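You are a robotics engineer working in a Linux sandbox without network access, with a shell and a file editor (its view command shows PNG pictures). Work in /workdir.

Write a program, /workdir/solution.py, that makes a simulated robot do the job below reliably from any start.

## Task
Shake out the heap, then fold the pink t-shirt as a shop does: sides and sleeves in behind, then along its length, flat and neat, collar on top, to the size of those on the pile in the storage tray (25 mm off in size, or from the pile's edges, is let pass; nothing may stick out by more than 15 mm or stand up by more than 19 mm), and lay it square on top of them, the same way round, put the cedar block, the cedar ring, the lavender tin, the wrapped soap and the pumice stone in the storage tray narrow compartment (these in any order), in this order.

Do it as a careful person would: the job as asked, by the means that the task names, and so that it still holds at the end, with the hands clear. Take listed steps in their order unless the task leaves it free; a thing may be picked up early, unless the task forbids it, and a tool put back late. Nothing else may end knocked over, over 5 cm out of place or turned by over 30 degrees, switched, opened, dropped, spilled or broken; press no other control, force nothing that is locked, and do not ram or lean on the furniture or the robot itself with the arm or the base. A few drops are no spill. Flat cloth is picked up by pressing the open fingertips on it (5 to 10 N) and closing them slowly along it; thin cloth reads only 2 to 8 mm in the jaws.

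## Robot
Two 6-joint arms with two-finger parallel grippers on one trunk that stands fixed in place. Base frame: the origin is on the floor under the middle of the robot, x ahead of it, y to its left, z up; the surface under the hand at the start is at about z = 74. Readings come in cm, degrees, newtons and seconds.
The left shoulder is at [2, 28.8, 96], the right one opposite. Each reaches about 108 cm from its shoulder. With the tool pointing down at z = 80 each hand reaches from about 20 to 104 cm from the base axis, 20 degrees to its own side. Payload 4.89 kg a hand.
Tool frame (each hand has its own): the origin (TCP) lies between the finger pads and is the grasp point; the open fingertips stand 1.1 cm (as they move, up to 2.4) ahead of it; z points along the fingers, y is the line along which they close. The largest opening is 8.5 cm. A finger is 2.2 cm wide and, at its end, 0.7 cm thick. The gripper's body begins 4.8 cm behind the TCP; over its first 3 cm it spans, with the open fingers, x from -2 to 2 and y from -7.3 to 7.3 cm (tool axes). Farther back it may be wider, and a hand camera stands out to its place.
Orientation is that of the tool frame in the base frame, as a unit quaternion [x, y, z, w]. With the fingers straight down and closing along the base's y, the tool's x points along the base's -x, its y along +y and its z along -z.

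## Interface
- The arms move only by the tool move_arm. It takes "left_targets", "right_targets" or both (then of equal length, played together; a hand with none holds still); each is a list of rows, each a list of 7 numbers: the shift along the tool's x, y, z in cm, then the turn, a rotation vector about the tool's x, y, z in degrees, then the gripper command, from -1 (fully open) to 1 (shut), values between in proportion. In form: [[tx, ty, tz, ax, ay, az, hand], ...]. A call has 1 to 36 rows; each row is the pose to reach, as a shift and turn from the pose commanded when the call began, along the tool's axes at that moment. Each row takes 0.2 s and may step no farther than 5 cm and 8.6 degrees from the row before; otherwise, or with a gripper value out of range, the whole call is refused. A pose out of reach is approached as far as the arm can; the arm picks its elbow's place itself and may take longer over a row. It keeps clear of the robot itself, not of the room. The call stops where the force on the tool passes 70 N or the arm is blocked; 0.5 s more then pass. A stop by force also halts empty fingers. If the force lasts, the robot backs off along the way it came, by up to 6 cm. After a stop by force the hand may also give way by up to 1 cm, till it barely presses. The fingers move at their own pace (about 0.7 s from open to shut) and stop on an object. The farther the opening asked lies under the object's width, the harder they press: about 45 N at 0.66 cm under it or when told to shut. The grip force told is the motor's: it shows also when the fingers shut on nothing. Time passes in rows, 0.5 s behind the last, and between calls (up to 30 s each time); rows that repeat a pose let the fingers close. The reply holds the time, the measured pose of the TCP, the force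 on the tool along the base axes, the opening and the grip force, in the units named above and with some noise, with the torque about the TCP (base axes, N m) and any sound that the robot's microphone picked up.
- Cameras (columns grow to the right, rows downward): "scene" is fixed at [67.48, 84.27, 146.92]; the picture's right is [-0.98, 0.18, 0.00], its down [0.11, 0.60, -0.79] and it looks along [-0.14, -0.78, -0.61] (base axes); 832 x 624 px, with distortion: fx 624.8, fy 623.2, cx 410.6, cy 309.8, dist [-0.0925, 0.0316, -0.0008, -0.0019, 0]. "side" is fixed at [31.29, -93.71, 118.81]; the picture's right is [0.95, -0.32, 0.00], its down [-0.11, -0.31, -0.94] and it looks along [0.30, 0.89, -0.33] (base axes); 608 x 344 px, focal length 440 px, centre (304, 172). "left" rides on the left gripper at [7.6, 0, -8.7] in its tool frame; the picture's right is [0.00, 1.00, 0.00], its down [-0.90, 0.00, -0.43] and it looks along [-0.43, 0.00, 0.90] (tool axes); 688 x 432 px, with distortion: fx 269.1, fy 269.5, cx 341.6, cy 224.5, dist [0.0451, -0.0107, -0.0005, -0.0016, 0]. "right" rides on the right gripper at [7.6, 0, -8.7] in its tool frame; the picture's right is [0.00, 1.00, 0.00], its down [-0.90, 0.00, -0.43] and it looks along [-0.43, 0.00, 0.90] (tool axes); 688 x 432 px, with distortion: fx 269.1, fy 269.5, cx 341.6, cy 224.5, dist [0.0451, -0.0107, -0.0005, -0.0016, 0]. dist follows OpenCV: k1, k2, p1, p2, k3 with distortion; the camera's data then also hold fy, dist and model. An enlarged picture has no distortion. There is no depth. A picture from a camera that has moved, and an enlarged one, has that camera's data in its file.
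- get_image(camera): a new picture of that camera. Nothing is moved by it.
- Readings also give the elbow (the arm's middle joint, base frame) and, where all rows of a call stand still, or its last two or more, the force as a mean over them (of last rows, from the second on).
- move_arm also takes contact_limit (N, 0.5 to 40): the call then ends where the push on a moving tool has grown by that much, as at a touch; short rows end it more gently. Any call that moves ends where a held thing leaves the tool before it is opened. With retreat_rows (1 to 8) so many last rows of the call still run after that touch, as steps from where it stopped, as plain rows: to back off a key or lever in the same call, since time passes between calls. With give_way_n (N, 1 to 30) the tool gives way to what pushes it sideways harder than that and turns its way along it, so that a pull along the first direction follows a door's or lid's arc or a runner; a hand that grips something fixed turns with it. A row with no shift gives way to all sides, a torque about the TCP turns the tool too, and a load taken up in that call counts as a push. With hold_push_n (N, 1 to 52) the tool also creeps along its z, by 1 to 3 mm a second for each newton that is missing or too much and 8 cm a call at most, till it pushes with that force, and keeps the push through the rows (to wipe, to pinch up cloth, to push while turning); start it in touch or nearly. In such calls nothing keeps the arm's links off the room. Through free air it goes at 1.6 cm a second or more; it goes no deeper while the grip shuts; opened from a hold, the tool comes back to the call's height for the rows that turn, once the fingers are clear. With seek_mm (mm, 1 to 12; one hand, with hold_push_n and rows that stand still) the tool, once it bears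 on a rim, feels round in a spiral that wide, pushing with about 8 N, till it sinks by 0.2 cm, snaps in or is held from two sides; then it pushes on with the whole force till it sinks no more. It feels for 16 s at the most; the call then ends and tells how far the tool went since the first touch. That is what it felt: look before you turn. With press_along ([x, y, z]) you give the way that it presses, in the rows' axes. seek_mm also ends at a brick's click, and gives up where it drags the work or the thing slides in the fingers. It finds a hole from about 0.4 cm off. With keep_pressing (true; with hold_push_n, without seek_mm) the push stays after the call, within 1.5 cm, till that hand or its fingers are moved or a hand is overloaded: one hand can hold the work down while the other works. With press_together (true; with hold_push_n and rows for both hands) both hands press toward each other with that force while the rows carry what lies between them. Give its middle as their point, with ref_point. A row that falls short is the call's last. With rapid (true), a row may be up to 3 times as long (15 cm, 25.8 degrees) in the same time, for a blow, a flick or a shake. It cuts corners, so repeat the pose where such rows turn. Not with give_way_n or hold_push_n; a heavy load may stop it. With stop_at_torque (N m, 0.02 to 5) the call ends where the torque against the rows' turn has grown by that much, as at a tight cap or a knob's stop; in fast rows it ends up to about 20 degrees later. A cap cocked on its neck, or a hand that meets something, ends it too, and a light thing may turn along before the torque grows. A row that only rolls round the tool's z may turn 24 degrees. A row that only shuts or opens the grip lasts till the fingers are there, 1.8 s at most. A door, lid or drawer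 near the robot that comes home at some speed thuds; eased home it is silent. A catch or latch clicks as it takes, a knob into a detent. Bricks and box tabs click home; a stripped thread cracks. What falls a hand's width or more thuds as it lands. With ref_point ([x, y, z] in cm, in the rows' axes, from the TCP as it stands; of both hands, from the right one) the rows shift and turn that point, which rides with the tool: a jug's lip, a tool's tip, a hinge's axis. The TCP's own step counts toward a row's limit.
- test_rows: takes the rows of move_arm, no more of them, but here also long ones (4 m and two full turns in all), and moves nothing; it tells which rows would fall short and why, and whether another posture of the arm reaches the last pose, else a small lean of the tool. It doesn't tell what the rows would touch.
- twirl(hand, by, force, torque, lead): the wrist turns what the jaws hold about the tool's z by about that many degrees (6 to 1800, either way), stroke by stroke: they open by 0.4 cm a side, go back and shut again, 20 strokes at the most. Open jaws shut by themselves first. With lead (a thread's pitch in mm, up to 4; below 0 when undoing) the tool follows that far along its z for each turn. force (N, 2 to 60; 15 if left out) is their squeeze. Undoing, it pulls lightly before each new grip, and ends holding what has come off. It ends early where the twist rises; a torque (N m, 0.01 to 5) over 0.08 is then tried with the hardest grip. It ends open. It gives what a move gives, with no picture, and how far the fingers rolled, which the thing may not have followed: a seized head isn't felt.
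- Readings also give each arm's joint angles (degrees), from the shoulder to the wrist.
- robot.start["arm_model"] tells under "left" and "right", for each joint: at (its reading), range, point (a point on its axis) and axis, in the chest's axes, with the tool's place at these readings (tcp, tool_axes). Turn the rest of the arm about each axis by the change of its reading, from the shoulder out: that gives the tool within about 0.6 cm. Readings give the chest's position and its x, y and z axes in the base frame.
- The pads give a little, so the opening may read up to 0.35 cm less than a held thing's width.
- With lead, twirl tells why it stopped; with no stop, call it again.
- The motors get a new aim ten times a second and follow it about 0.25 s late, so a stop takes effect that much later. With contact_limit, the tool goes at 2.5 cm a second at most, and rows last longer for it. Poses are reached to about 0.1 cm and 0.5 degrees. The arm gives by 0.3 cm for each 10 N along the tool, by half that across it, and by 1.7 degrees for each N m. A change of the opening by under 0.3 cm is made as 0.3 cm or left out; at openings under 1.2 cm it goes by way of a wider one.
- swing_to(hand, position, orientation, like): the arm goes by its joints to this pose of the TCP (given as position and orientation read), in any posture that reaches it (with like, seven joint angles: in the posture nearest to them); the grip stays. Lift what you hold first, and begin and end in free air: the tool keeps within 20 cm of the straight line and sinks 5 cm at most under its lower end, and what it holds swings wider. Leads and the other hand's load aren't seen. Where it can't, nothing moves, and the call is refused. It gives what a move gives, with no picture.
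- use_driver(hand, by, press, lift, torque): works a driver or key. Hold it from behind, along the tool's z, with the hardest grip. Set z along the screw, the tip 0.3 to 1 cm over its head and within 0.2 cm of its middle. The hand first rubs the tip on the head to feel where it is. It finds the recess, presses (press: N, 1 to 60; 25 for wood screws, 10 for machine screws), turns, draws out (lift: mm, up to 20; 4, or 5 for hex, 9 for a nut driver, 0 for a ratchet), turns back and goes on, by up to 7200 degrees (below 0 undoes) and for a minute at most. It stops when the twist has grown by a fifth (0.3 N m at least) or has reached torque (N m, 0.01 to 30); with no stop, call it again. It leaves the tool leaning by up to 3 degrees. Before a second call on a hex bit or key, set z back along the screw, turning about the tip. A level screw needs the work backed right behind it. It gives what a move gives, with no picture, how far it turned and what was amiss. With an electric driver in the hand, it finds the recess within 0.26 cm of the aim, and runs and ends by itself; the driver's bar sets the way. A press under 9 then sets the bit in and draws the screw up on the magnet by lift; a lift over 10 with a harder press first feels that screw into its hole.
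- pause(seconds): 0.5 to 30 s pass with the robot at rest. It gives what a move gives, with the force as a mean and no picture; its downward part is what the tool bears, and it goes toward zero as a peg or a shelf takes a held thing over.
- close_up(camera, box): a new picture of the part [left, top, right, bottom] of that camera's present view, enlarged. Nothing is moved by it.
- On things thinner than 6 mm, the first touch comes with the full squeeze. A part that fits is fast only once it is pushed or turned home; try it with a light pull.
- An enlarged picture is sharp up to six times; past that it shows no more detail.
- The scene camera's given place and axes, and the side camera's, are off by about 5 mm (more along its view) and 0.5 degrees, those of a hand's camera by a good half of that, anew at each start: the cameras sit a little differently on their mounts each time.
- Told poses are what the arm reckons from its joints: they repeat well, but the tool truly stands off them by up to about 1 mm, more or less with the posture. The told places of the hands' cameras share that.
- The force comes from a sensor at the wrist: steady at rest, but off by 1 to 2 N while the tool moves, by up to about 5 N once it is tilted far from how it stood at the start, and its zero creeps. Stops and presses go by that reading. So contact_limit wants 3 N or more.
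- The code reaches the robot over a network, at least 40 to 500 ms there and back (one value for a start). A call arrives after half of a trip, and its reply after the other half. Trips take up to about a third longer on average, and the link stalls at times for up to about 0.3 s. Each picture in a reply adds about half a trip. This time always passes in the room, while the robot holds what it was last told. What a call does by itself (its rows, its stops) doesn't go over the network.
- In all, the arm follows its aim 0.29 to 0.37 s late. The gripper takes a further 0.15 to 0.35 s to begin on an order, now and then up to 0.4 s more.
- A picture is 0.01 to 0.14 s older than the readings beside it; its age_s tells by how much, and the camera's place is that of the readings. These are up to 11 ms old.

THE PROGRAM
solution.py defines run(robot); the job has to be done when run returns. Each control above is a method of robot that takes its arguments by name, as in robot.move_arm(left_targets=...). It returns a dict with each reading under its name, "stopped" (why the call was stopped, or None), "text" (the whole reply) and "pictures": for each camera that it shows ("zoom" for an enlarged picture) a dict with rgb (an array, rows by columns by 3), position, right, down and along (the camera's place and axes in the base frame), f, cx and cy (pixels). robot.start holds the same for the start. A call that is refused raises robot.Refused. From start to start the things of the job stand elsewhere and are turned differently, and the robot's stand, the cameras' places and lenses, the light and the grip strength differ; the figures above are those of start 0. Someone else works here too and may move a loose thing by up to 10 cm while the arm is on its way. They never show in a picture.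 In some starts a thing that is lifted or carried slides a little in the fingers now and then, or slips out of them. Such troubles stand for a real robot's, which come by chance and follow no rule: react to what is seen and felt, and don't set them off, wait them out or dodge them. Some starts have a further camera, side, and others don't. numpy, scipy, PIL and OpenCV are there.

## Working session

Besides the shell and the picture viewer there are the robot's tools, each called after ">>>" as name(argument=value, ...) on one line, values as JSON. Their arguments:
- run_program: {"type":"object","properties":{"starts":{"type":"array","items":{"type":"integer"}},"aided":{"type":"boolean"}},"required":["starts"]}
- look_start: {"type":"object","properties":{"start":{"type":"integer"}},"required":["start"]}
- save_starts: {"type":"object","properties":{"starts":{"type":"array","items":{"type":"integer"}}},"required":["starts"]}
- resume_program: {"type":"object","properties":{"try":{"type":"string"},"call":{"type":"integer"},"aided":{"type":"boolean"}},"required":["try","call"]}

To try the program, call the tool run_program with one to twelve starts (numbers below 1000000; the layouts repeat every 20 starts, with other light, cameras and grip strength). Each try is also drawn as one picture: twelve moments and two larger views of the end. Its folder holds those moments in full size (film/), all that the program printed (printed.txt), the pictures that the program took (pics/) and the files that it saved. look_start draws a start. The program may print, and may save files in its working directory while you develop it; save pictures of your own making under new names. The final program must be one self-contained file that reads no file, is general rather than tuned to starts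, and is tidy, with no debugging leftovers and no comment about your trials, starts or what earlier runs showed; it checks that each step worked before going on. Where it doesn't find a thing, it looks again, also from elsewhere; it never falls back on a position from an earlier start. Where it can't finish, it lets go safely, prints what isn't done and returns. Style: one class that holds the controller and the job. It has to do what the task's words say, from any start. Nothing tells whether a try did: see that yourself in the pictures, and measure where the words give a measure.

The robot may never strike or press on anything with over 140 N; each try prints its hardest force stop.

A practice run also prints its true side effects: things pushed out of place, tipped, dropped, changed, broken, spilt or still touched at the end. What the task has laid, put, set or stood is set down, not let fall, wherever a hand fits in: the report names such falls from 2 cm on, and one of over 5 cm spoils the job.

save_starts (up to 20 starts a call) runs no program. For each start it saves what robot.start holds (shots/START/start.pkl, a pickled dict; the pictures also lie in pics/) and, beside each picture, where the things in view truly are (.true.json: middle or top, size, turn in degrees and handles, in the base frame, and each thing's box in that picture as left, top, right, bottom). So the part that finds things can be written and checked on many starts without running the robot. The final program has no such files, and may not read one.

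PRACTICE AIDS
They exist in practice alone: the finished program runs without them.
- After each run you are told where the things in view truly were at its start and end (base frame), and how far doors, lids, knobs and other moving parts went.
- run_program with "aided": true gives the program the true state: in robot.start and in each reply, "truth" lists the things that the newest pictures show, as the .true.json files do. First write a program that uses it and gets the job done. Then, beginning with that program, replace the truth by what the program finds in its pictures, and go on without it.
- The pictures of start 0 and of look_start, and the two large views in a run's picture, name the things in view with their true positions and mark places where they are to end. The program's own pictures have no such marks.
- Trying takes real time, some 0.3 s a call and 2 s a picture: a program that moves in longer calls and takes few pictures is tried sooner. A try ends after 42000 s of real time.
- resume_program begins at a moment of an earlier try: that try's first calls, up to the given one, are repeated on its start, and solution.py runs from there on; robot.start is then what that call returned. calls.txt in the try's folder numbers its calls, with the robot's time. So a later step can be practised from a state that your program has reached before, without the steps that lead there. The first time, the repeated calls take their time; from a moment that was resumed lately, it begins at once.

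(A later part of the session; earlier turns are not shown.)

View /workdir/dev/o.png

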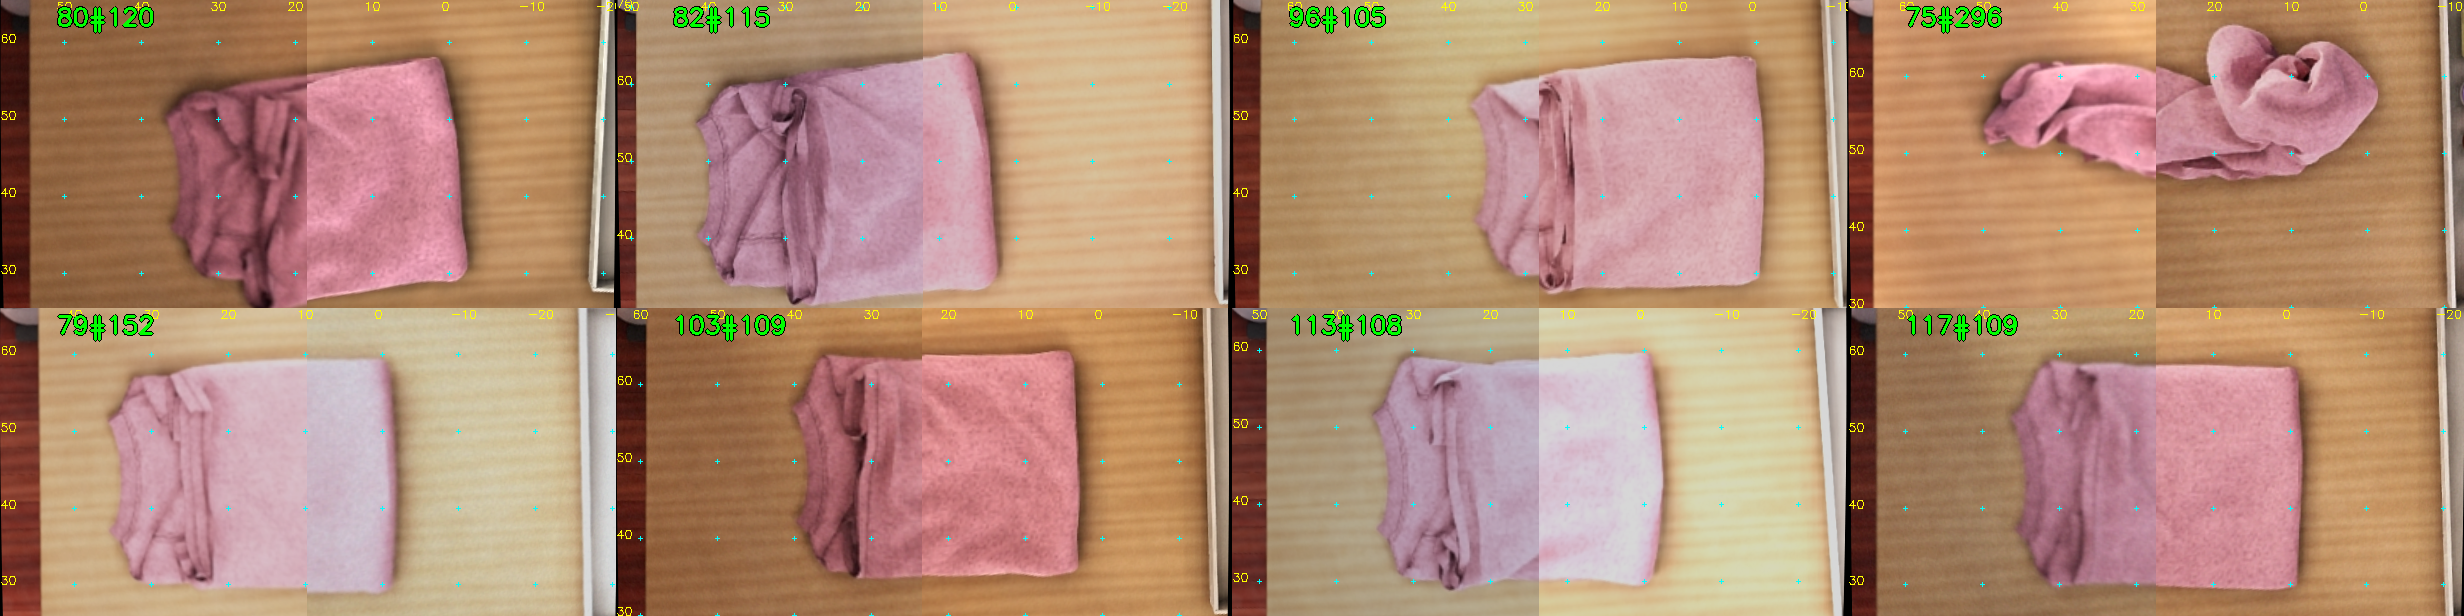

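```bash
cd /workdir && wc -l dev/main.py dev/wrap.py dev/x9.py && sed -n 1,420p dev/main.py
```

```text
 1396 dev/main.py
  121 dev/wrap.py
  148 dev/x9.py
 1665 total
"""Shake out a t-shirt, fold it, lay it on the pile, and put five small things in the tray.

Lengths are in cm and angles in degrees, in the base frame. A place on the table is x, y, yaw. A hand's
pose is x, y, z of its shut fingertips, its yaw, and how far its fingers lean toward x and toward y.
A step that does not work raises RuntimeError.
"""
import cv2
import numpy as np
from scipy.ndimage import binary_fill_holes, map_coordinates
from scipy.optimize import minimize
from scipy.spatial.transform import Rotation

SIDE = {"left": 1, "right": -1}
OTHER = {"left": "right", "right": "left"}
INWARD = {"left": -90.0, "right": 90.0}  # the yaw at which a hand's camera looks toward the other hand
OPEN, SHUT = 8.5, 0.0
FINGERTIP = 2.5  # from the TCP to the shut fingertips
CAMERA = np.array([7.6, 0.0, -8.7 - FINGERTIP])  # from the fingertips to the hand's camera, in tool axes
SWIFT, STEADY, GENTLE = 8.0, 4.4, 1.5  # cm a row
PATIENCE = 620.0  # seconds after which no new attempt at the shirt is begun

TABLE = 74.0
TUB_SIZE, TUB_RIM = (23.2, 29.0), TABLE + 9.0
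TRAY_SIZE, TRAY_RIM, TRAY_FLOOR = (41.0, 43.0), TABLE + 3.0, TABLE + 0.5
COMPARTMENT_SIZE, COMPARTMENT_OFFSET = (39.8, 7.8), 17.0
PILE_TOP = TABLE + 4.4
BOARD_TOP = TABLE + 0.8
THINGS = {  # look, length, width, height
    "cedar block": ("cedar", 6.0, 3.0, 2.2),
    "wrapped soap": ("cream", 6.2, 4.0, 2.2),
    "pumice stone": ("speckled", 6.0, 3.8, 2.8),
    "cedar ring": ("cedar", 4.3, 4.3, 1.8),
    "lavender tin": ("purple", 4.8, 4.8, 2.4),
}
RING_WALL = 1.4
LIKE, PLAIN = 0.55, 0.7  # the least scores at which a thing counts as seen, and as plainly seen
FINGER_ROOM = 1.9  # left between things in the compartment

# The flat shirt: from the middle of its hem toward the collar, and outward from its centre line.
HEM_CORNER, ARMPIT, SHOULDER, NAPE = (0.4, 23.5), (41.0, 23.8), (62.7, 21.0), (66.4, 0.0)
COLLAR = [NAPE, (66.7, 4.0), (68.0, 7.5), (66.4, 9.3)]
SLEEVE = [SHOULDER, (58.6, 28.4), (51.6, 36.0), (39.6, 28.8)]
SIDE_AND_HEM = [ARMPIT, HEM_CORNER, (0.0, 0.0), (0.0, -10.0)]
SHOULDER_DROP = 2.3  # from the collar's tips down to where the shoulders are held
LOOP = 1.1  # the length of cloth that a fold takes up by being round
TWO_LAYERS = 0.28  # the least opening of jaws that hold a pinch of both front and back


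class ShirtJob:
    """The controller of the two arms, and the job that they do."""

    def __init__(self, robot):
        self.robot = robot
        self.readings = robot.start
        self.opening = {hand: OPEN for hand in SIDE}
        self.holding = set()
        self.near = self.far = self.left_edge = None
        self.tray = self.pile = self.pile_size = None
        self.tub = self.tub_home = None
        self.undone = ["the t-shirt", *(f"the {name}" for name in THINGS)]

    # ---------------------------------------------------------------- geometry

    @staticmethod
    def heading(angle):
        return np.array([np.cos(np.radians(angle)), np.sin(np.radians(angle))])

    @staticmethod
    def bearing(vector):
        return float(np.degrees(np.arctan2(vector[1], vector[0])))

    @staticmethod
    def wrap(angle, period, around=0.0):
        return (angle - around + period / 2) % period - period / 2 + around

    def to_world(self, place, points):
        c, s = self.heading(place[2])
        return np.asarray(points, float) @ [[c, s], [-s, c]] + place[:2]

    def to_local(self, place, points):
        c, s = self.heading(place[2])
        return (np.asarray(points, float)[..., :2] - place[:2]) @ [[c, -s], [s, c]]

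    @staticmethod
    def grid(xs, ys, cell=0.25):
        return np.stack(np.meshgrid(np.arange(*xs, cell), np.arange(*ys, cell), indexing="ij"), -1)

    def within(self, place, size, points, margin=0.0):
        return (np.abs(self.to_local(place, points)) < np.divide(size, 2) + margin).all(-1)

    @property
    def tray_edge(self):
        corners = [(TRAY_SIZE[0] / 2 * end, TRAY_SIZE[1] / 2) for end in (1, -1)]
        return self.to_world(self.tray, corners)[:, 1].max()

    @property
    def size(self):
        """The length and width to fold to: those of the pile, whose rounded edges look a little smaller."""
        return self.pile_size + (1.3, 0.3)

    @property
    def middle(self):
        """The y of the middle of the free table between the tray and the left edge."""
        return (self.tray_edge + self.left_edge) / 2

    # ---------------------------------------------------------------- moving

    @staticmethod
    def axes(pose):
        """The tool's axes in a pose, as the columns of a matrix."""
        lean = Rotation.from_rotvec([pose[5], -pose[4], 0.0], degrees=True)
        return (lean * Rotation.from_euler("yz", [180.0, pose[3]], degrees=True)).as_matrix()

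    def shortfall(self, hand, pose):
        """How far a pose lies beyond (above 0) or inside (below 0) the arm's easy reach, and the arm's heading."""
        fingers = self.axes(pose)[:, 2]
        wrist = pose[:3] - fingers * (24.2 + FINGERTIP) - [6.0, 42.0 * SIDE[hand], 96.0]
        radius = max(np.hypot(*wrist[:2]), 13.5)
        angle = np.arctan2(wrist[1], wrist[0]) + SIDE[hand] * np.arcsin(13.4 / radius)
        ahead = np.array([np.cos(angle), np.sin(angle), 0.0])
        link = np.cross(fingers, [-ahead[1], ahead[0], 0.0])
        joint = wrist - 10.0 * link / max(np.linalg.norm(link), 1e-6)
        out = joint @ ahead
        return max(np.hypot(out, joint[2]) - 79.5, 0.0) + min(out - 16.0, 0.0), ahead[:2]

    def pose(self, hand, xy, z, yaw=None, lean=(0.0, 0.0), level=False):
        """Fingers down, or leaning by as much of lean as the arm allows, or leaning as it needs to get there.

        With level, that last lean keeps both fingertips at the same height."""
        for part in np.linspace(1, 0, 16):
            pose = np.array([xy[0], xy[1], z, INWARD[hand] if yaw is None else yaw, *(part * np.array(lean))])
            if self.shortfall(hand, pose)[0] >= 0:
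                break
        while True:
            short, way = self.shortfall(hand, pose)
            if short == 0 or np.linalg.norm(pose[4:]) > (35 if level else 88):
                return pose
            if level:
                way = self.heading(pose[3]) * np.copysign(1.0, way @ self.heading(pose[3]))
            further = np.array([*pose[:4], *(pose[4:] + 1.5 * np.sign(short) * way)])
            if abs(self.shortfall(hand, further)[0]) >= abs(short):
                return pose
            pose = further

    def now(self, hand):
        _, jaws, fingers = Rotation.from_quat(self.readings[hand + "_orientation"]).as_matrix().T
        lean = self.heading(self.bearing(fingers)) * np.degrees(np.arccos(np.clip(-fingers[2], -1, 1)))
        jaws = Rotation.from_rotvec([-lean[1], lean[0], 0.0], degrees=True).apply(jaws)
        yaw = self.wrap(self.bearing(jaws) - 90, 360, -20 * SIDE[hand])
        return np.array([*(self.readings[hand + "_position"] + FINGERTIP * fingers), yaw, *lean])

    @staticmethod
    def shifted(pose, shift):
        return pose + [*shift, 0.0, 0.0, 0.0]

    @staticmethod
    def drawn_in(opening):
        """How much less far the fingertips reach when they are held apart."""
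        return 5.7 - np.sqrt(5.7 ** 2 - (opening / 2 - 0.54) ** 2)

    def raised(self, hand, by):
        now = self.now(hand)
        return self.pose(hand, now[:2], now[2] + by, now[3], now[4:])

    def width(self, hand):
        return self.readings[hand + "_gripper_width"]

    def move(self, *legs, may_stop=False, **options):
        """Go through legs. Each gives poses by hand, and may give openings ("open"), "pace" and least "rows"."""
        hands = [h for h in SIDE if any(h in leg or h in leg.get("open", ()) for leg in legs)]
        tracks = {hand: [np.append(self.now(hand), self.opening[hand])] for hand in hands}
        for leg in legs:
            pace, count, goals = leg.get("pace", STEADY), leg.get("rows", 1), {}
            for hand, track in tracks.items():
                goals[hand] = np.append(leg.get(hand, track[-1][:6]), leg.get("open", {}).get(hand, track[-1][6]))
                change = goals[hand] - track[-1]
                turn = np.linalg.norm(change[3:6]) / np.clip(1.9 * pace, 6, 20)
                count = max(count, np.linalg.norm(change[:3]) / pace, turn)
            for hand, track in tracks.items():
                track.extend(np.linspace(track[-1], goals[hand], int(np.ceil(count)) + 1)[1:])
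        return self.follow({hand: np.array(track[1:]) for hand, track in tracks.items()}, may_stop, options)

    def follow(self, tracks, may_stop, options):
        """Send rows of poses and openings, a call at a time; tells whether the arms were stopped."""
        restarts = 0
        while total := len(next(iter(tracks.values()))):
            count = int(np.ceil(total / np.ceil(total / 36)))
            rows = {hand: track[:count] for hand, track in tracks.items()}
            stopped = self.send(rows, options)
            if any(self.width(hand) < 0.1 for hand in self.holding):
                raise RuntimeError("what the hand held has slipped out of its fingers")
            away = np.max([np.linalg.norm(rows[hand][:, :3] - self.now(hand)[:3], axis=1) for hand in rows], 0)
            if stopped:
                count = np.argmin(away + sum(np.abs(rows[hand][:, 6] - self.width(hand)) for hand in rows))
                self.opening.update({hand: rows[hand][count, 6] for hand in rows})
            if stopped and ("left the tool" in stopped or "broke the call off" in stopped) and restarts < 3:
                restarts += 1  # loose cloth has brushed the fingers, or the link has failed: go on from here
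            elif stopped or (away[-1] > 4 and "hold_push_n" not in options):
                if may_stop:
                    return True
                raise RuntimeError(f"the arm was stopped ({stopped or 'out of reach'})")
            tracks = {hand: track[count:] for hand, track in tracks.items()}
        return False

    def send(self, tracks, options):
        targets, rapid = {}, False
        for hand, track in tracks.items():
            poses = np.vstack([self.now(hand), track[:, :6]])
            axes = np.array([self.axes(pose) for pose in poses])
            tcps = poses[:, :3] - FINGERTIP * axes[:, :, 2]
            shifts, turns = (tcps - tcps[0]) @ axes[0], Rotation.from_matrix(axes[0].T @ axes)
            rapid |= np.linalg.norm(np.diff(shifts, axis=0), axis=1).max() > 4.95
            rapid |= np.degrees((turns[:-1].inv() * turns[1:]).magnitude()).max() > 8.5
            grips = np.clip(1 - 2 * track[:, 6] / OPEN, -1, 1)
            rows = np.column_stack([shifts[1:], turns[1:].as_rotvec(degrees=True), grips])
            targets[hand + "_targets"] = rows.tolist()
            self.opening[hand] = track[-1, 6]
        if rapid:
            options = dict(options, rapid=True)
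        try:
            self.readings = self.robot.move_arm(**targets, **options)
        except self.robot.Refused as refusal:
            self.readings = self.robot.pause(seconds=0.5)
            return str(refusal)
        return self.readings["stopped"]

    def travel(self, **poses):
        """Take empty hands through free air, opening them on the way."""
        self.move({**poses, "pace": SWIFT, "open": {hand: OPEN for hand in poses}}, {})

    def rest(self, hand):
        """A pose on the hand's own side, clear of the work."""
        return self.pose(hand, (48.0, self.middle + 45.0 * SIDE[hand]), TABLE + 42)

    # ---------------------------------------------------------------- seeing

    def camera_over(self, hand, xy, height, yaw=None, back=0.0):
        """The pose that puts the hand's camera over xy, or as near as it gets, the fingers leaning back."""
        yaw = INWARD[hand] if yaw is None else yaw
        view = np.array([xy[0], xy[1], TABLE + height, yaw, *(-back * self.heading(yaw))])
        for _ in range(30):
            pose = self.shifted(view, -self.axes(view) @ CAMERA)
            short, way = self.shortfall(hand, pose)
            if short == 0:
                break
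            view += np.sign(short) * np.array([*(-0.5 * way), 0.0, 0.0, *way])
        return pose

    @staticmethod
    def develop(picture):
        """Add each pixel's redness, blueness and brightness, with the colour cast taken out by the table's wood."""
        picture = {key: np.asarray(value) for key, value in picture.items() if value is not None}
        red, green, blue = cv2.split(np.log(cv2.GaussianBlur(picture["rgb"].astype("f4"), (0, 0), 0.8) + 3))
        redness, blueness = red - green, blue - green
        wood = (blueness < -0.17) & (redness - blueness > 0.34) & (redness > 0.06) & (redness < 0.5)
        if wood.mean() > 0.03:
            redness -= np.median(redness[wood]) - 0.24
            blueness -= 0.55 * (np.median(blueness[wood]) + 0.35)
        return dict(picture, tones=cv2.merge([redness, blueness, green]))

    def photo(self, hand):
        return dict(self.develop(self.robot.get_image(camera=hand)["pictures"][hand]), shut=hand in self.holding)

    @staticmethod
    def project(picture, points, z):
        """Pixels of points at height z, and which of them are in view and not behind the fingers."""
        rays = np.concatenate([points, np.broadcast_to(z, points.shape[:-1])[..., None]], -1) - picture["position"]
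        depth = np.maximum(rays @ picture["along"], 1e-3)
        x, y = np.clip(rays @ picture["right"] / depth, -2, 2), np.clip(rays @ picture["down"] / depth, -2, 2)
        clear = (y < 0.11) | (y < 0.1 + 0.4 * np.abs(x) if picture.get("shut") else (np.abs(x) < 0.31) & (y < 0.57))
        if "dist" in picture:
            k1, k2, p1, p2, k3 = picture["dist"]
            r = x * x + y * y
            scale = 1 + r * (k1 + r * (k2 + r * k3))
            x, y = (x * scale + 2 * p1 * x * y + p2 * (r + 2 * x * x),
                    y * scale + 2 * p2 * x * y + p1 * (r + 2 * y * y))
        u, v = picture["cx"] + picture["f"] * x, picture["cy"] + picture.get("fy", picture["f"]) * y
        rows, columns = picture["rgb"].shape[:2]
        return u.astype("f4"), v.astype("f4"), clear & (u >= 0) & (v >= 0) & (u <= columns - 1) & (v <= rows - 1)

    def tones(self, pictures, points, z):
        """The colours at a grid of points, each from the nearest camera that sees it; NaN where none does."""
        tones = np.full(points.shape[:2] + (3,), np.nan, "f4")
        nearest = np.full(points.shape[:2], np.inf)
        for picture in pictures:
            u, v, seen = self.project(picture, points, z)
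            distance = np.linalg.norm(points - picture["position"][:2], axis=-1)
            better = seen & (distance < nearest)
            tones[better] = cv2.remap(picture["tones"], u, v, cv2.INTER_LINEAR)[better]
            nearest[better] = distance[better]
        return tones

    @staticmethod
    def coloured(tones, colour):
        red, blue, light = np.moveaxis(tones, -1, 0)
        return {
            "wood": (blue < -0.17) & (red > 0.1) & (red < 0.45) & (light > 3.6),
            "pale": (np.abs(red - 0.03) < 0.14) & (blue > -0.17) & (blue < 0.1) & (light > 4.2),
            "pink": (red > 0.16) & (blue > -0.05) & (blue < 0.9 * red) & (red - 2 * blue < 0.7) & (light > 3.2),
            "pinkish": (blue > -0.11) & (blue < 0.3) & (light > 3.2) & ((red > 0.1) | (light > 5.42)),
            "slate": (np.abs(red) < 0.15) & (blue > 0.03) & (light < 4.8),
        }[colour]

    @staticmethod
    def likeness(tones, look, on_white):
        """How much each point looks like one of the small things, from 0 to 1; on white, colours look paler."""
        def ramp(value, none, full):
            return np.nan_to_num(np.clip((value - none) / (full - none), 0, 1))

        red, blue, light = np.moveaxis(tones, -1, 0)
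        if look == "cedar":
            return ramp(red + 0.13 * on_white, 0.31, 0.42) * ramp(blue, -0.04, -0.12)
        if look == "purple":
            lettered = ramp(blue + 0.15 * on_white, 0.28, 0.42) * ramp(red, 0.05, 0.15)
            return cv2.morphologyEx(lettered, cv2.MORPH_CLOSE, cv2.getStructuringElement(cv2.MORPH_ELLIPSE, (13, 13)))
        if look == "cream":
            brightest = np.percentile(np.nan_to_num(light), 99.5)
            yellowish = ramp(blue - 0.1 * ~on_white, -0.04, -0.12)
            return yellowish * ramp(red, 0.2, 0.13) * ramp(light - brightest, -0.55, -0.25)
        grain = np.sqrt(np.maximum(cv2.cornerMinEigenVal(np.nan_to_num(light, nan=4.5), 5), 0))
        return ramp(grain, 0.045, 0.095) * ramp(np.abs(red), 0.22, 0.12)

    @staticmethod
    def patches(mask, smooth=3, close=3):
        """The connected parts of a mask, largest first, without specks or holes."""
        mask = binary_fill_holes(cv2.morphologyEx(mask.astype("u1"), cv2.MORPH_CLOSE, np.ones((close, close), "u1")))
        round_brush = cv2.getStructuringElement(cv2.MORPH_ELLIPSE, (smooth, smooth))
        mask = cv2.morphologyEx(mask.astype("u1"), cv2.MORPH_OPEN, round_brush)
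        _, labels, stats, _ = cv2.connectedComponentsWithStats(mask)
        return [labels == 1 + i for i in np.argsort(-stats[1:, cv2.CC_STAT_AREA])[:12]]

    def box_around(self, points, around=0.0):
        """The place and size of the smallest rectangle round points, its yaw within 45 degrees of around."""
        centre, size, angle = cv2.minAreaRect(points.astype("f4"))
        yaw = self.wrap(angle, 90, around)
        return np.array([*centre, yaw]), np.array(size[::-1] if round((yaw - angle) / 90) % 2 else size)

    def long_edges(self, place, cloth):
        """Stations along a folded shirt, short of its ends, and at each its two edges across it."""
        local = self.to_local(place, cloth)
        stations = np.arange(local[:, 0].min() + 3, local[:, 0].max() - 7, 2.0)
        slices = [local[np.abs(local[:, 0] - station) < 0.5, 1] for station in stations]
        if len(stations) < 8 or min(map(len, slices)) == 0:
            raise RuntimeError("the folded shirt has lost its shape")
        return stations, {-1: np.array([s.min() for s in slices]), 1: np.array([s.max() for s in slices])}

    def measure_fold(self, guess, cloth):
        """The place of the middle of a folded shirt, its yaw as that of guess, and its length and width."""
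        stations, edges = self.long_edges(guess, cloth)
        slope, offset = np.polyfit(stations, (edges[1] + edges[-1]) / 2, 1)
        place = np.array([*self.to_world(guess, (0, offset)), guess[2] + np.degrees(np.arctan(slope))])
        along = self.to_local(place, cloth)[:, 0]
        place[:2] = self.to_world(place, ((along.min() + along.max()) / 2, 0))
        return place, np.array([np.ptp(along), np.median(edges[1] - edges[-1])])

    @staticmethod
    def outline(*lines):
        """Points on and beside lines that have the inside on their left, each with its distance outside."""
        marks = []
        for line in lines:
            for start, end in zip(np.array(line[:-1]), np.array(line[1:])):
                length = np.linalg.norm(end - start)
                outward = np.array([end[1] - start[1], start[0] - end[0]]) / length
                count = max(1, round(length / 2.5))
                for part in (np.arange(count) + 0.5) / count:
                    marks += [(*(start + (end - start) * part + outward * off), off) for off in (-1.0, 0.0, 1.0)]
        return np.array(marks)

    def fit(self, mask, points, outline, guess, shift, turn):
        """The place near guess where an outline lies best on the mask's edge, and each mark's miss there."""
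        origin, cell = points[0, 0], points[1, 0, 0] - points[0, 0, 0]
        outside, inside = (cv2.distanceTransform(m.astype("u1"), cv2.DIST_L2, 5) for m in (~mask, mask))
        distance = np.where(mask, 0.5 - inside, outside - 0.5) * cell

        def misses(place, offsets=0.0, order=1):
            cells = (self.to_world(place, outline[:, :2]) + offsets - origin) / cell
            return map_coordinates(distance, np.moveaxis(cells, -1, 0), order=order, mode="nearest") - outline[:, 2]

        steps = np.linspace(-shift, shift, 2 * int(np.ceil(shift / 1.5)) + 1)
        offsets = np.stack(np.meshgrid(steps, steps), -1).reshape(-1, 1, 2)
        trials = []
        for yaw in guess[2] + np.linspace(-turn, turn, 2 * int(np.ceil(turn / 4)) + 1):
            costs = np.minimum(np.abs(misses(np.array([*guess[:2], yaw]), offsets, 0)), 3.0).mean(1)
            trials.append((costs.min(), *(guess[:2] + offsets[costs.argmin(), 0]), yaw))
        start = np.array(min(trials)[1:])
        simplex = start + np.vstack([np.zeros(3), np.diag([1.0, 1.0, 2.0])])
        best = minimize(lambda place: np.minimum(np.abs(misses(place)), 1.5).mean(), start, method="Nelder-Mead",
                        options={"initial_simplex": simplex, "xatol": 0.03, "fatol": 1e-3}).x
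        return best, misses(best)

    @staticmethod
    def corners(size):
        return np.array([(-1, -1), (1, -1), (1, 1), (-1, 1), (-1, -1)]) * size / 2

    def relief(self, pictures, points, levels, window):
        """Heights from two pictures: at each point the level where they agree best, and how well they do."""
        def blur(image):
            return cv2.GaussianBlur(image.astype("f4"), (0, 0), window / 2)

        scores = []
        for z in levels:
            views = [self.tones([picture], points, z)[..., 2] for picture in pictures]
            both = np.isfinite(sum(views))
            seen = blur(both) + 1e-6
            first, second = (np.where(both, view - blur(np.where(both, view, 0)) / seen, 0) for view in views)
            scores.append(seen * blur(first * second) / np.sqrt(blur(first ** 2) * blur(second ** 2) + 1e-10))
        return np.asarray(levels)[np.argmax(scores, 0)], np.max(scores, 0)

    # ---------------------------------------------------------------- the table, the tray and the tub

    def survey(self):
        """Find the table's edges, the pile with its tray, and the tub."""
        points, pictures = self.grid((5, 125), (-100, 85), 0.5), []
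        for left, right, x in ((52, -42, 55), (32, -56, 55), (60, -28, 62)):
            self.travel(left=self.pose("left", (x, left), TABLE + 56), right=self.pose("right", (x, right), TABLE + 56))
            pictures += [self.photo(hand) for hand in SIDE]
            if len(pictures) > 2 and self.read_survey(pictures, points):
                break
        else:
            raise RuntimeError("the table and the pile in its tray are not found")
```

```bash
cd /workdir && sed -n 420,800p dev/main.py
```

```text
            raise RuntimeError("the table and the pile in its tray are not found")
        top = self.find_pile()
        along = self.to_local(self.pile, top)[:, 0]
        if np.sum(along > along.max() - 2) > 2 * np.sum(along < along.min() + 2):
            raise RuntimeError("the pile's collar, its narrow end, faces the robot: the arms cannot lay a shirt so")

    def read_survey(self, pictures, points):
        tops = self.patches(self.coloured(self.tones(pictures, points, TABLE), "wood"), smooth=5, close=1)
        if not tops:
            return False
        top = points[tops[0]]
        self.near, self.far = np.percentile(top[top[:, 1] > 0, 0], [0.3, 99.7])
        self.left_edge = np.percentile(top[:, 1], 99.9)
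        over_table = (points[..., 0] > self.near) & (points[..., 0] < self.far) & (points[..., 1] < self.left_edge)
        for patch in self.patches(self.coloured(self.tones(pictures, points, PILE_TOP), "pink") & over_table):
            place, size = self.box_around(points[patch])
            if 800 < size.prod() < 1500 and patch.sum() * 0.25 > 0.83 * size.prod():
                self.pile = place
                break
        else:
            return False
        beside_tray = over_table & (points[..., 1] > self.pile[1] + 38)
        pale = self.patches(self.coloured(self.tones(pictures, points, TUB_RIM), "pale") & beside_tray, smooth=15)
        if pale and pale[0].sum() * 0.25 > 0.5 * np.prod(TUB_SIZE):
            self.tub = np.array([*points[pale[0]].mean(0), 90.0])
        return True

    def top_shirt(self, picture, points, z):
        """The mask of the uppermost shirt in the tray, without the pink shadows round it."""
        tones = self.tones([picture], points, z)
        inner = self.within(self.pile, (20, 16), points) & self.coloured(tones, "pink")
        if not inner.any():
            return None
        red, _, light = np.median(tones[inner], 0)
        same = (tones[..., 2] > light - 0.45) & self.coloured(tones, "pinkish")
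        same &= (tones[..., 0] > 0.65 * red) | ((tones[..., 2] > light) & (tones[..., 0] > 0.35 * red))
        same = cv2.morphologyEx(same.astype("u1"), cv2.MORPH_OPEN, cv2.getStructuringElement(cv2.MORPH_ELLIPSE, (7, 7)))
        return next((patch for patch in self.patches(same) if patch[inner].mean() > 0.8), None)

    def tray_views(self):
        """Pictures of the tray from above, from one height after another, each with a grid round the tray."""
        for height in (56, 62, 50):
            self.travel(right=self.camera_over("right", self.pile[:2] + [0, 2], height, back=9.5))
            points = self.grid(self.pile[0] + np.array([-36, 36]), self.pile[1] + np.array([-32, 40]), 0.2)
            yield self.photo("right"), points

    def read_tray(self, picture, points):
        tones = self.tones([picture], points, TRAY_RIM)
        guess = np.array([*self.to_world(self.pile, (0, 4.3)), self.pile[2]])
        not_wood = self.coloured(tones, "pale") | self.within(guess, TRAY_SIZE, points, -3.5)
        rim = self.outline(self.corners(TRAY_SIZE))
        tray, misses = self.fit(self.patches(not_wood, smooth=1)[0], points, rim, guess, 4, 4)
        found = np.mean(np.abs(misses) < 0.8) > 0.5 and abs(picture["position"][:2] - self.pile[:2]).max() < 6
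        if found:
            self.tray = tray
        return found

    def find_pile(self):
        """Measure the pile and its tray; gives the points of the pile's top."""
        for picture, points in self.tray_views():
            top = self.top_shirt(picture, points, PILE_TOP - 1)
            if top is not None:
                self.pile, self.pile_size = self.measure_fold(self.pile, points[top])
                if self.read_tray(picture, points):
                    return points[top]
        raise RuntimeError("the pile and its tray are not found")

    def find_tub(self):
        for height in (50, 58, 44):
            self.travel(left=self.camera_over("left", (min(self.tub[0] - 6, 70.0), self.tub[1]), height, 0.0, back=5))
            if self.read_tub(self.photo("left")):
                return
        raise RuntimeError("the clothes tub is not found")

    def read_tub(self, picture):
        """Fit the outline that the tub's rim and foot make together, where it stands out against the table."""
        eye = picture["position"]
        shrink = (eye[2] - TUB_RIM) / (eye[2] - TABLE)

        def on_table(spots, margin):
            x, y = np.moveaxis(eye[:2] + (spots - eye[:2]) / shrink, -1, 0)
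            seen = self.project(picture, spots, TUB_RIM)[2]
            return seen & (x < self.far - margin) & (y < self.left_edge - margin) & (y > self.tray_edge + 2 + margin)

        points = self.grid(self.tub[0] + np.array([-34, 34]), self.tub[1] + np.array([-34, 34]))
        pale = self.coloured(self.tones([picture], points, TUB_RIM), "pale") & on_table(points, -1.0)
        for patch in self.patches(pale, smooth=15, close=11)[:1]:
            fits = []
            for yaw in range(0, 180, 30):
                tub = np.array([*points[patch].mean(0), yaw])
                for shift, turn in ((6, 16), (1.5, 4)):
                    rim = self.to_world(tub, self.corners(TUB_SIZE))
                    both = self.to_local(tub, np.vstack([rim, eye[:2] + (rim - eye[:2]) * shrink]))
                    hull = cv2.convexHull(both.astype("f4"))[:, 0]
                    marks = self.outline([*hull, hull[0]])
                    marks = marks[on_table(self.to_world(tub, marks[:, :2]), 0.5)]
                    if len(marks) == 0:
                        return False
                    tub, misses = self.fit(patch, points, marks, tub, shift, turn)
                fits.append((np.sum(np.abs(misses) < 0.7) - np.sum(np.abs(misses) > 0.7), *tub))
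            self.tub = np.array(max(fits)[1:])
            return max(fits)[0] > 25
        return False

    def move_tub(self, goal):
        """Carry the tub to a place by the middle of a long side of its rim, just clear of the table."""
        rim = (TUB_SIZE[0] / 2 - 0.2, 0.0)
        for _ in range(4):
            self.find_tub()
            if np.linalg.norm(self.tub[:2] - goal[:2]) < 2.0 and abs(self.wrap(self.tub[2] - goal[2], 180)) < 6:
                return
            start = np.array([*self.tub[:2], self.wrap(self.tub[2], 180, 125)])
            end = np.array([*goal[:2], self.wrap(goal[2], 180, 125)])
            inner, outer = sorted((start, end), key=lambda place: place[0])
            round_heap = np.array([max(inner[0], outer[0] - 8), inner[1], outer[2]])

            def at(place, z):
                return self.pose("left", self.to_world(place, rim), z, place[2] - 90, level=True)

            grasp = TUB_RIM - 5.0
            self.move({"left": at(start, TUB_RIM + 6), "open": {"left": 5.0}, "pace": SWIFT},
                      {"left": at(start, TUB_RIM + 1)})
            try:
                self.move({"left": at(start, grasp)}, contact_limit=12)
                self.move({"open": {"left": SHUT}})
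                self.holding.add("left")
                self.move({"left": at(start, grasp + 2.5), "pace": 1.0},
                          *({"left": at(place, grasp + 2.5), "pace": 2.5} for place in (round_heap, end)),
                          {"left": at(end, grasp + 0.1), "pace": 0.6})
                self.tub = end
            except RuntimeError as trouble:
                print("moving the tub:", trouble)
            self.holding.clear()
            self.move({"open": {"left": 5.0}}, {"left": self.raised("left", 14), "pace": 3.0}, may_stop=True)
        raise RuntimeError("the clothes tub could not be moved")

    def clear_tub(self):
        """Stand the tub along the far edge of the table, out of the way of the shirt and its sleeves."""
        if self.tub is not None:
            self.find_tub()
            self.tub_home = self.tub.copy()
            self.move_tub(np.array([self.far - TUB_SIZE[0] / 2 - 0.5, self.middle - 14, 180.0]))

    def return_tub(self):
        """Stand the tub where it stood, unless the shirt lies there."""
        if self.tub_home is None:
            return
        if "the t-shirt" in self.undone:
            mask, points, _ = self.view_cloth()
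            if self.within(self.tub_home, TUB_SIZE, points[mask], 2.0).any():
                raise RuntimeError("the shirt lies where the clothes tub stood")
        self.travel(right=self.rest("right"))
        self.move_tub(self.tub_home)

    # ---------------------------------------------------------------- handling cloth

    def cloth_in(self, pictures, z=TABLE + 0.4):
        """The shirt's mask over the free table, and the grid that it lies on."""
        points = self.grid((self.near - 8, self.far), (self.tray_edge - 14, self.left_edge + 8))
        tones = self.tones(pictures, points, z)
        free = (points[..., 0] > self.near + 0.5) & (points[..., 1] < self.left_edge - 0.5)
        free &= ~self.within(self.tray, TRAY_SIZE, points, 2.0)
        if self.tub is not None:
            free &= ~self.within(self.tub, TUB_SIZE, points, 7.0)
        pink = self.coloured(tones, "pink") & ~self.within(self.pile, self.pile_size, points, 4.0)
        for patch in self.patches(pink | (self.coloured(tones, "pinkish") & free), smooth=5):
            if pink[patch].mean() > 0.3 and patch.sum() > 500:
                return patch, points
        return None, points

    def view_cloth(self):
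        """Look down on the free table with both hands; gives the shirt's mask, its grid and the pictures."""
        for x, height in ((self.near + 30, 54), (self.near + 22, 60), (self.near + 40, 50)):
            self.travel(**{hand: self.camera_over(hand, (x, self.middle + 27 * SIDE[hand]), height) for hand in SIDE})
            pictures = {hand: self.photo(hand) for hand in SIDE}
            mask, points = self.cloth_in(pictures.values())
            if mask is not None:
                return mask, points, pictures
        raise RuntimeError("the shirt is not found on the table")

    def has_room(self, points):
        """Which points lie where a hand can press on the table."""
        room = (points[..., 0] > self.near + 3) & (points[..., 1] < self.left_edge - 2)
        room &= ~self.within(self.tray, TRAY_SIZE, points, 4.0)
        return room if self.tub is None else room & ~self.within(self.tub, TUB_SIZE, points, 6.5)

    def inset(self, mask, points, spot, margin=2.2):
        """The point nearest to spot that lies well on the cloth, with room for a hand."""
        good = self.has_room(points) & (cv2.distanceTransform(mask.astype("u1"), cv2.DIST_L2, 5) * 0.25 > margin)
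        if not good.any():
            raise RuntimeError("there is no room to pinch the shirt")
        return points[good][np.linalg.norm(points[good] - spot, axis=1).argmin()]

    def touch(self, hand, xy, yaw, z=TABLE):
        return self.pose(hand, xy, z, yaw, level=True)

    def pinch(self, poses, opening, thickness=0.1, shut=None):
        """Press the open fingertips on the cloth and shut them along it, until each hand has this much of it.

        With shut, the hands go on to those poses while the fingers close; a wider grip then widens only that way."""
        def above(height, where=poses):
            return {hand: self.pose(hand, where[hand][:2], where[hand][2] + height, where[hand][3], where[hand][4:],
                                    level=True) for hand in hands}

        def gape(width):
            return {"open": dict.fromkeys(hands, width)}

        hands, shut = list(poses), shut or poses
        self.move({**above(11), **gape(opening), "pace": SWIFT}, above(2.5),
                  {**above(0.5 - self.drawn_in(opening)), "pace": 1.0})
        for wider in (max(opening, 7.0), max(opening, 8.0), None):
            self.move({"rows": 3}, {**above(0.6, shut), **gape(1.2 + thickness), "rows": 10}, hold_push_n=9)
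            self.move(gape(SHUT))
            self.holding |= {hand for hand in hands if self.width(hand) >= 0.1}
            hands = [hand for hand in hands if self.width(hand) < thickness]
            if not hands or not wider:
                break
            self.holding -= set(hands)
            again = {hand: poses[hand] + (shut[hand] - poses[hand]) * (wider - opening) / (opening - 1)
                     for hand in hands}
            self.move({**gape(3.0), **above(1.0, shut)}, {**above(3.5, shut), **gape(wider)},
                      {**above(3.0, again), "rows": 4}, {**above(0.5 - self.drawn_in(wider), again), "pace": 1.0})
        if not self.holding.issuperset(hands):
            raise RuntimeError("the fingers did not catch the cloth")

    def pinch_line(self, hem, shoulder):
        """Pinch both layers at a spot on the hem and one on a shoulder, across the line between them."""
        turn = self.bearing(shoulder - hem) - 90
        self.pinch({hand: self.touch(hand, spot, INWARD[hand] + turn)
                    for hand, spot in (("left", shoulder), ("right", hem))}, 6.0, TWO_LAYERS)

    def pinch_edge(self, at, opening, thickness, outside=0.7):
        """Hold the cloth down with one finger of each hand, and sweep its edge up against that with the other.

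        at(depth, lean) gives the poses so far inside the edge, leaning inward. Gives how deep the grip is."""
        tilt, depth = np.degrees(thickness / opening), opening - outside
        self.pinch(at(depth - opening / 2, 0.8 * tilt), opening, max(TWO_LAYERS, 0.62 * thickness),
                   at(depth - 0.5, 2 * tilt))
        return depth

    def release(self, hands, opening=4.0):
        """Open the fingers and draw them back off the cloth."""
        self.holding -= set(hands)
        back = {hand: self.shifted(self.now(hand), -5 * self.axes(self.now(hand))[:, 2]) for hand in hands}
        legs = [{hand: self.pose(hand, pose[:2], max(pose[2], least), pose[3], pose[4:] * (1, lean))
                 for hand, pose in back.items()} for least, lean in ((TABLE, 0.6), (TABLE + 18, 0.0))]
        self.move({"open": dict.fromkeys(hands, opening)}, {**legs[0], "pace": 2.5}, legs[1])

    def let_go(self):
        """After a trouble: set down what is still held, over the free table, and lift the hands."""
        held = [hand for hand in SIDE if self.opening[hand] == SHUT and self.width(hand) >= 0.1]
        self.holding.clear()
        legs = [{"open": {hand: max(self.opening[hand], 4.0) for hand in SIDE if hand not in held}},
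                {hand: self.raised(hand, max(0.0, TABLE + 25 - self.now(hand)[2])) for hand in SIDE}]
        for height in (60, 10) if held else ():
            spots = {hand: (self.near + 28, self.middle + 16 * SIDE[hand] * (len(held) - 1)) for hand in held}
            legs.append({hand: self.pose(hand, spots[hand], TABLE + height) if hand in held else self.rest(hand)
                         for hand in SIDE})
        self.move(*legs, may_stop=True)
        if held:
            self.move({"open": dict.fromkeys(held, OPEN)}, {hand: self.raised(hand, 15) for hand in held},
                      may_stop=True)

    def shake(self, poses):
        """Legs that shake what hangs from these poses."""
        low = {hand: self.shifted(pose, (0, 0, -9)) for hand, pose in poses.items()}
        return [{**pose, "pace": 10.0} for pose in (low, poses, low, poses)] + [{"rows": 2}]

    @staticmethod
    def tip_of(cloth, remoteness):
        """The spot to pinch just inside the most remote tip of the cloth, and the way that this tip points."""
        tip = cloth[remoteness > remoteness.max() - 0.4].mean(0)
        way = tip - cloth[np.linalg.norm(cloth - tip, axis=1) < 7].mean(0)
        way /= max(np.linalg.norm(way), 1e-6)
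        return tip - 2.5 * way, way

    # ---------------------------------------------------------------- shaking out

    def grab_heap(self, centre):
        """Take the top fold of the heap; gives the hand that has it."""
        hand = "right" if centre[1] < 28 else "left"
        pictures = []
        for side in (-4.5, 4.5):
            self.travel(**{hand: self.camera_over(hand, centre + [side, 3 * SIDE[hand]], 48, back=9.5),
                           OTHER[hand]: self.rest(OTHER[hand])})
            pictures.append(self.photo(hand))
        top, height = self.heap_top(pictures, centre)
        if height < TABLE + 5.5:
            self.pinch({hand: self.touch(hand, top, INWARD[hand], max(TABLE, height - 1.5))}, 6.0)
            return hand
        self.move({hand: self.pose(hand, top, height + 4), "open": {hand: 5.0}, "pace": SWIFT},
                  {hand: self.pose(hand, top, height - 4.5), "pace": 3.0}, {"open": {hand: SHUT}})
        self.holding.add(hand)
        return hand

    def grab_tip(self, mask, points):
        """Take the tip of a spread shirt that lies nearest to the robot; gives the hand that has it."""
        cloth = points[mask]
        spot, way = self.tip_of(cloth, np.linalg.norm(cloth - cloth.mean(0) - (30, 0), axis=1))
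        self.travel(right=self.rest("right"))
        self.pinch_tip("left", self.inset(mask, points, spot, 1.2), way)
        return "left"

    def pinch_tip(self, hand, spot, way):
        yaw = INWARD[hand] + np.clip(self.wrap(self.bearing(way) - INWARD[hand], 180), -65, 65)
        self.pinch({hand: self.touch(hand, spot, yaw)}, 6.0)

    def heap_top(self, pictures, centre):
        points = self.grid(centre[0] + np.array([-14, 14]), centre[1] + np.array([-14, 14]))
        heights, scores = self.relief(pictures, points, np.arange(TABLE, TABLE + 20, 0.5), 6)
        sure = (scores > 0.6) & ~self.within(self.pile, self.pile_size, points, 2.0)
        cloth = np.all([self.coloured(self.tones([picture], points, heights), "pinkish") for picture in pictures], 0)
        if self.tub is not None:
            cloth &= ~self.within(self.tub, TUB_SIZE, points, 2.0)
        heights = cv2.medianBlur((4 * (heights - TABLE) * (sure & cloth)).astype("u1"), 15) / 4
        merit = cv2.GaussianBlur(heights + 3.0 * cloth, (0, 0), 8)
        best = np.unravel_index(merit.argmax(), merit.shape)
        if not cloth[best]:
            raise RuntimeError("the top of the heap is not found")
        return points[best], TABLE + heights[best]

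    def take_lowest(self, hand, bunched=False):
        """Let the shirt hang from a hand, drag its lowest tip out on the table, and pinch that with the other.

        Bunched, as it comes out of the heap, it hangs shorter and is shaken first."""
        other = OTHER[hand]
        if hand == "left":
            start, way = np.array([max(self.near + 22, 44), self.tray_edge + 9]), self.heading(90)
        else:
            start = np.array([max(self.near + 9, 32), min(self.middle + 6, 26)])
            way = self.heading(self.bearing([self.near + 50, self.tray_edge - 8] - start))
        if other in self.holding:
            self.holding.remove(other)
            back = self.now(other)[:2] + 0.25 * (self.now(hand) - self.now(other))[:2]
            self.move({hand: self.raised(hand, 10), other: self.pose(other, back, TABLE + 28), "pace": 6.0},
                      {hand: self.raised(hand, 20), "open": {other: OPEN}, "rows": 3})
        for top, low, length in [(64, 15, 52), (50, 6, 50)] if bunched else [(78, 44, 63), (72, 24, 60)]:
            high, end = {hand: self.pose(hand, start, TABLE + top)}, start + length * way
            self.move({hand: self.raised(hand, 18), other: self.rest(other), "pace": SWIFT}, {**high, "pace": 7.0},
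                      *(self.shake(high) if bunched else [{"rows": 3}]))
            self.move({hand: self.pose(hand, start + 0.45 * length * way, TABLE + low + 7), "pace": 6.0},
                      {hand: self.pose(hand, end, TABLE + low), "pace": 5.0,
                       other: self.camera_over(other, end - 44 * way, 48, self.bearing(way))}, {})
            mask, points = self.cloth_in([self.photo(other)])
            cloth = points[mask] if mask is not None else np.empty((0, 2))
            cloth = cloth[(end - cloth) @ way > 16]
            if np.sum(self.has_room(cloth)) > 400:
                spot, way = self.tip_of(cloth, np.linalg.norm(cloth - end, axis=1))
                self.pinch_tip(other, self.inset(mask, points, spot, 1.2), way)
                return other
        raise RuntimeError("the shirt did not trail out on the table")

    def apart(self, x, span, height, lean=0.0, y=None, yaws=INWARD):
        """Poses this far apart along y, by default such that the shirt just clears the tray."""
        y = max(self.middle - 1, self.tray_edge + 35.8) if y is None else y
        return {hand: self.pose(hand, (x, y + span / 2 * SIDE[hand]), TABLE + height, yaws[hand], (lean, 0.0))
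                for hand in SIDE}

    def stretch(self, most):
        """Draw the hands apart until the cloth between them is taut; gives how far apart to carry it."""
        self.move({**{hand: self.shifted(self.now(hand), (0, most / 2 * SIDE[hand], 0)) for hand in SIDE},
                   "pace": 0.5}, contact_limit=3.5, may_stop=True)
        return self.now("left")[1] - self.now("right")[1] - 1.0

    def lay_diagonal(self):
        """Hold the shirt out between a hem corner and the opposite sleeve, and lay it down away from the robot."""
        start, end = max(self.near - 1, 21), max(self.near + 52, 72)
        self.move({hand: self.raised(hand, 8) for hand in SIDE}, {**self.apart(start + 12, 60, 52), "pace": 6.0})
        span = min(self.stretch(16), self.left_edge - self.tray_edge - 7)

        def at(x, height):
            return self.apart(x, span, height, y=self.middle + 1)

        self.move(at(start + 12, 58), *self.shake(at(start + 12, 58)), at(start, 48), at(start + 3, 40),
                  at(end - 6, 6), {**at(end, 1.5), "pace": 3.0})
        self.release(SIDE)

    def shake_by_shoulders(self, spots):
        """Shake the shirt by its shoulders and lay its hem down; then the right hand takes the far hem corner."""
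        across = spots["left"] - spots["right"]
        half, slant = np.linalg.norm(across) / 2 + 0.3, 25.0
```

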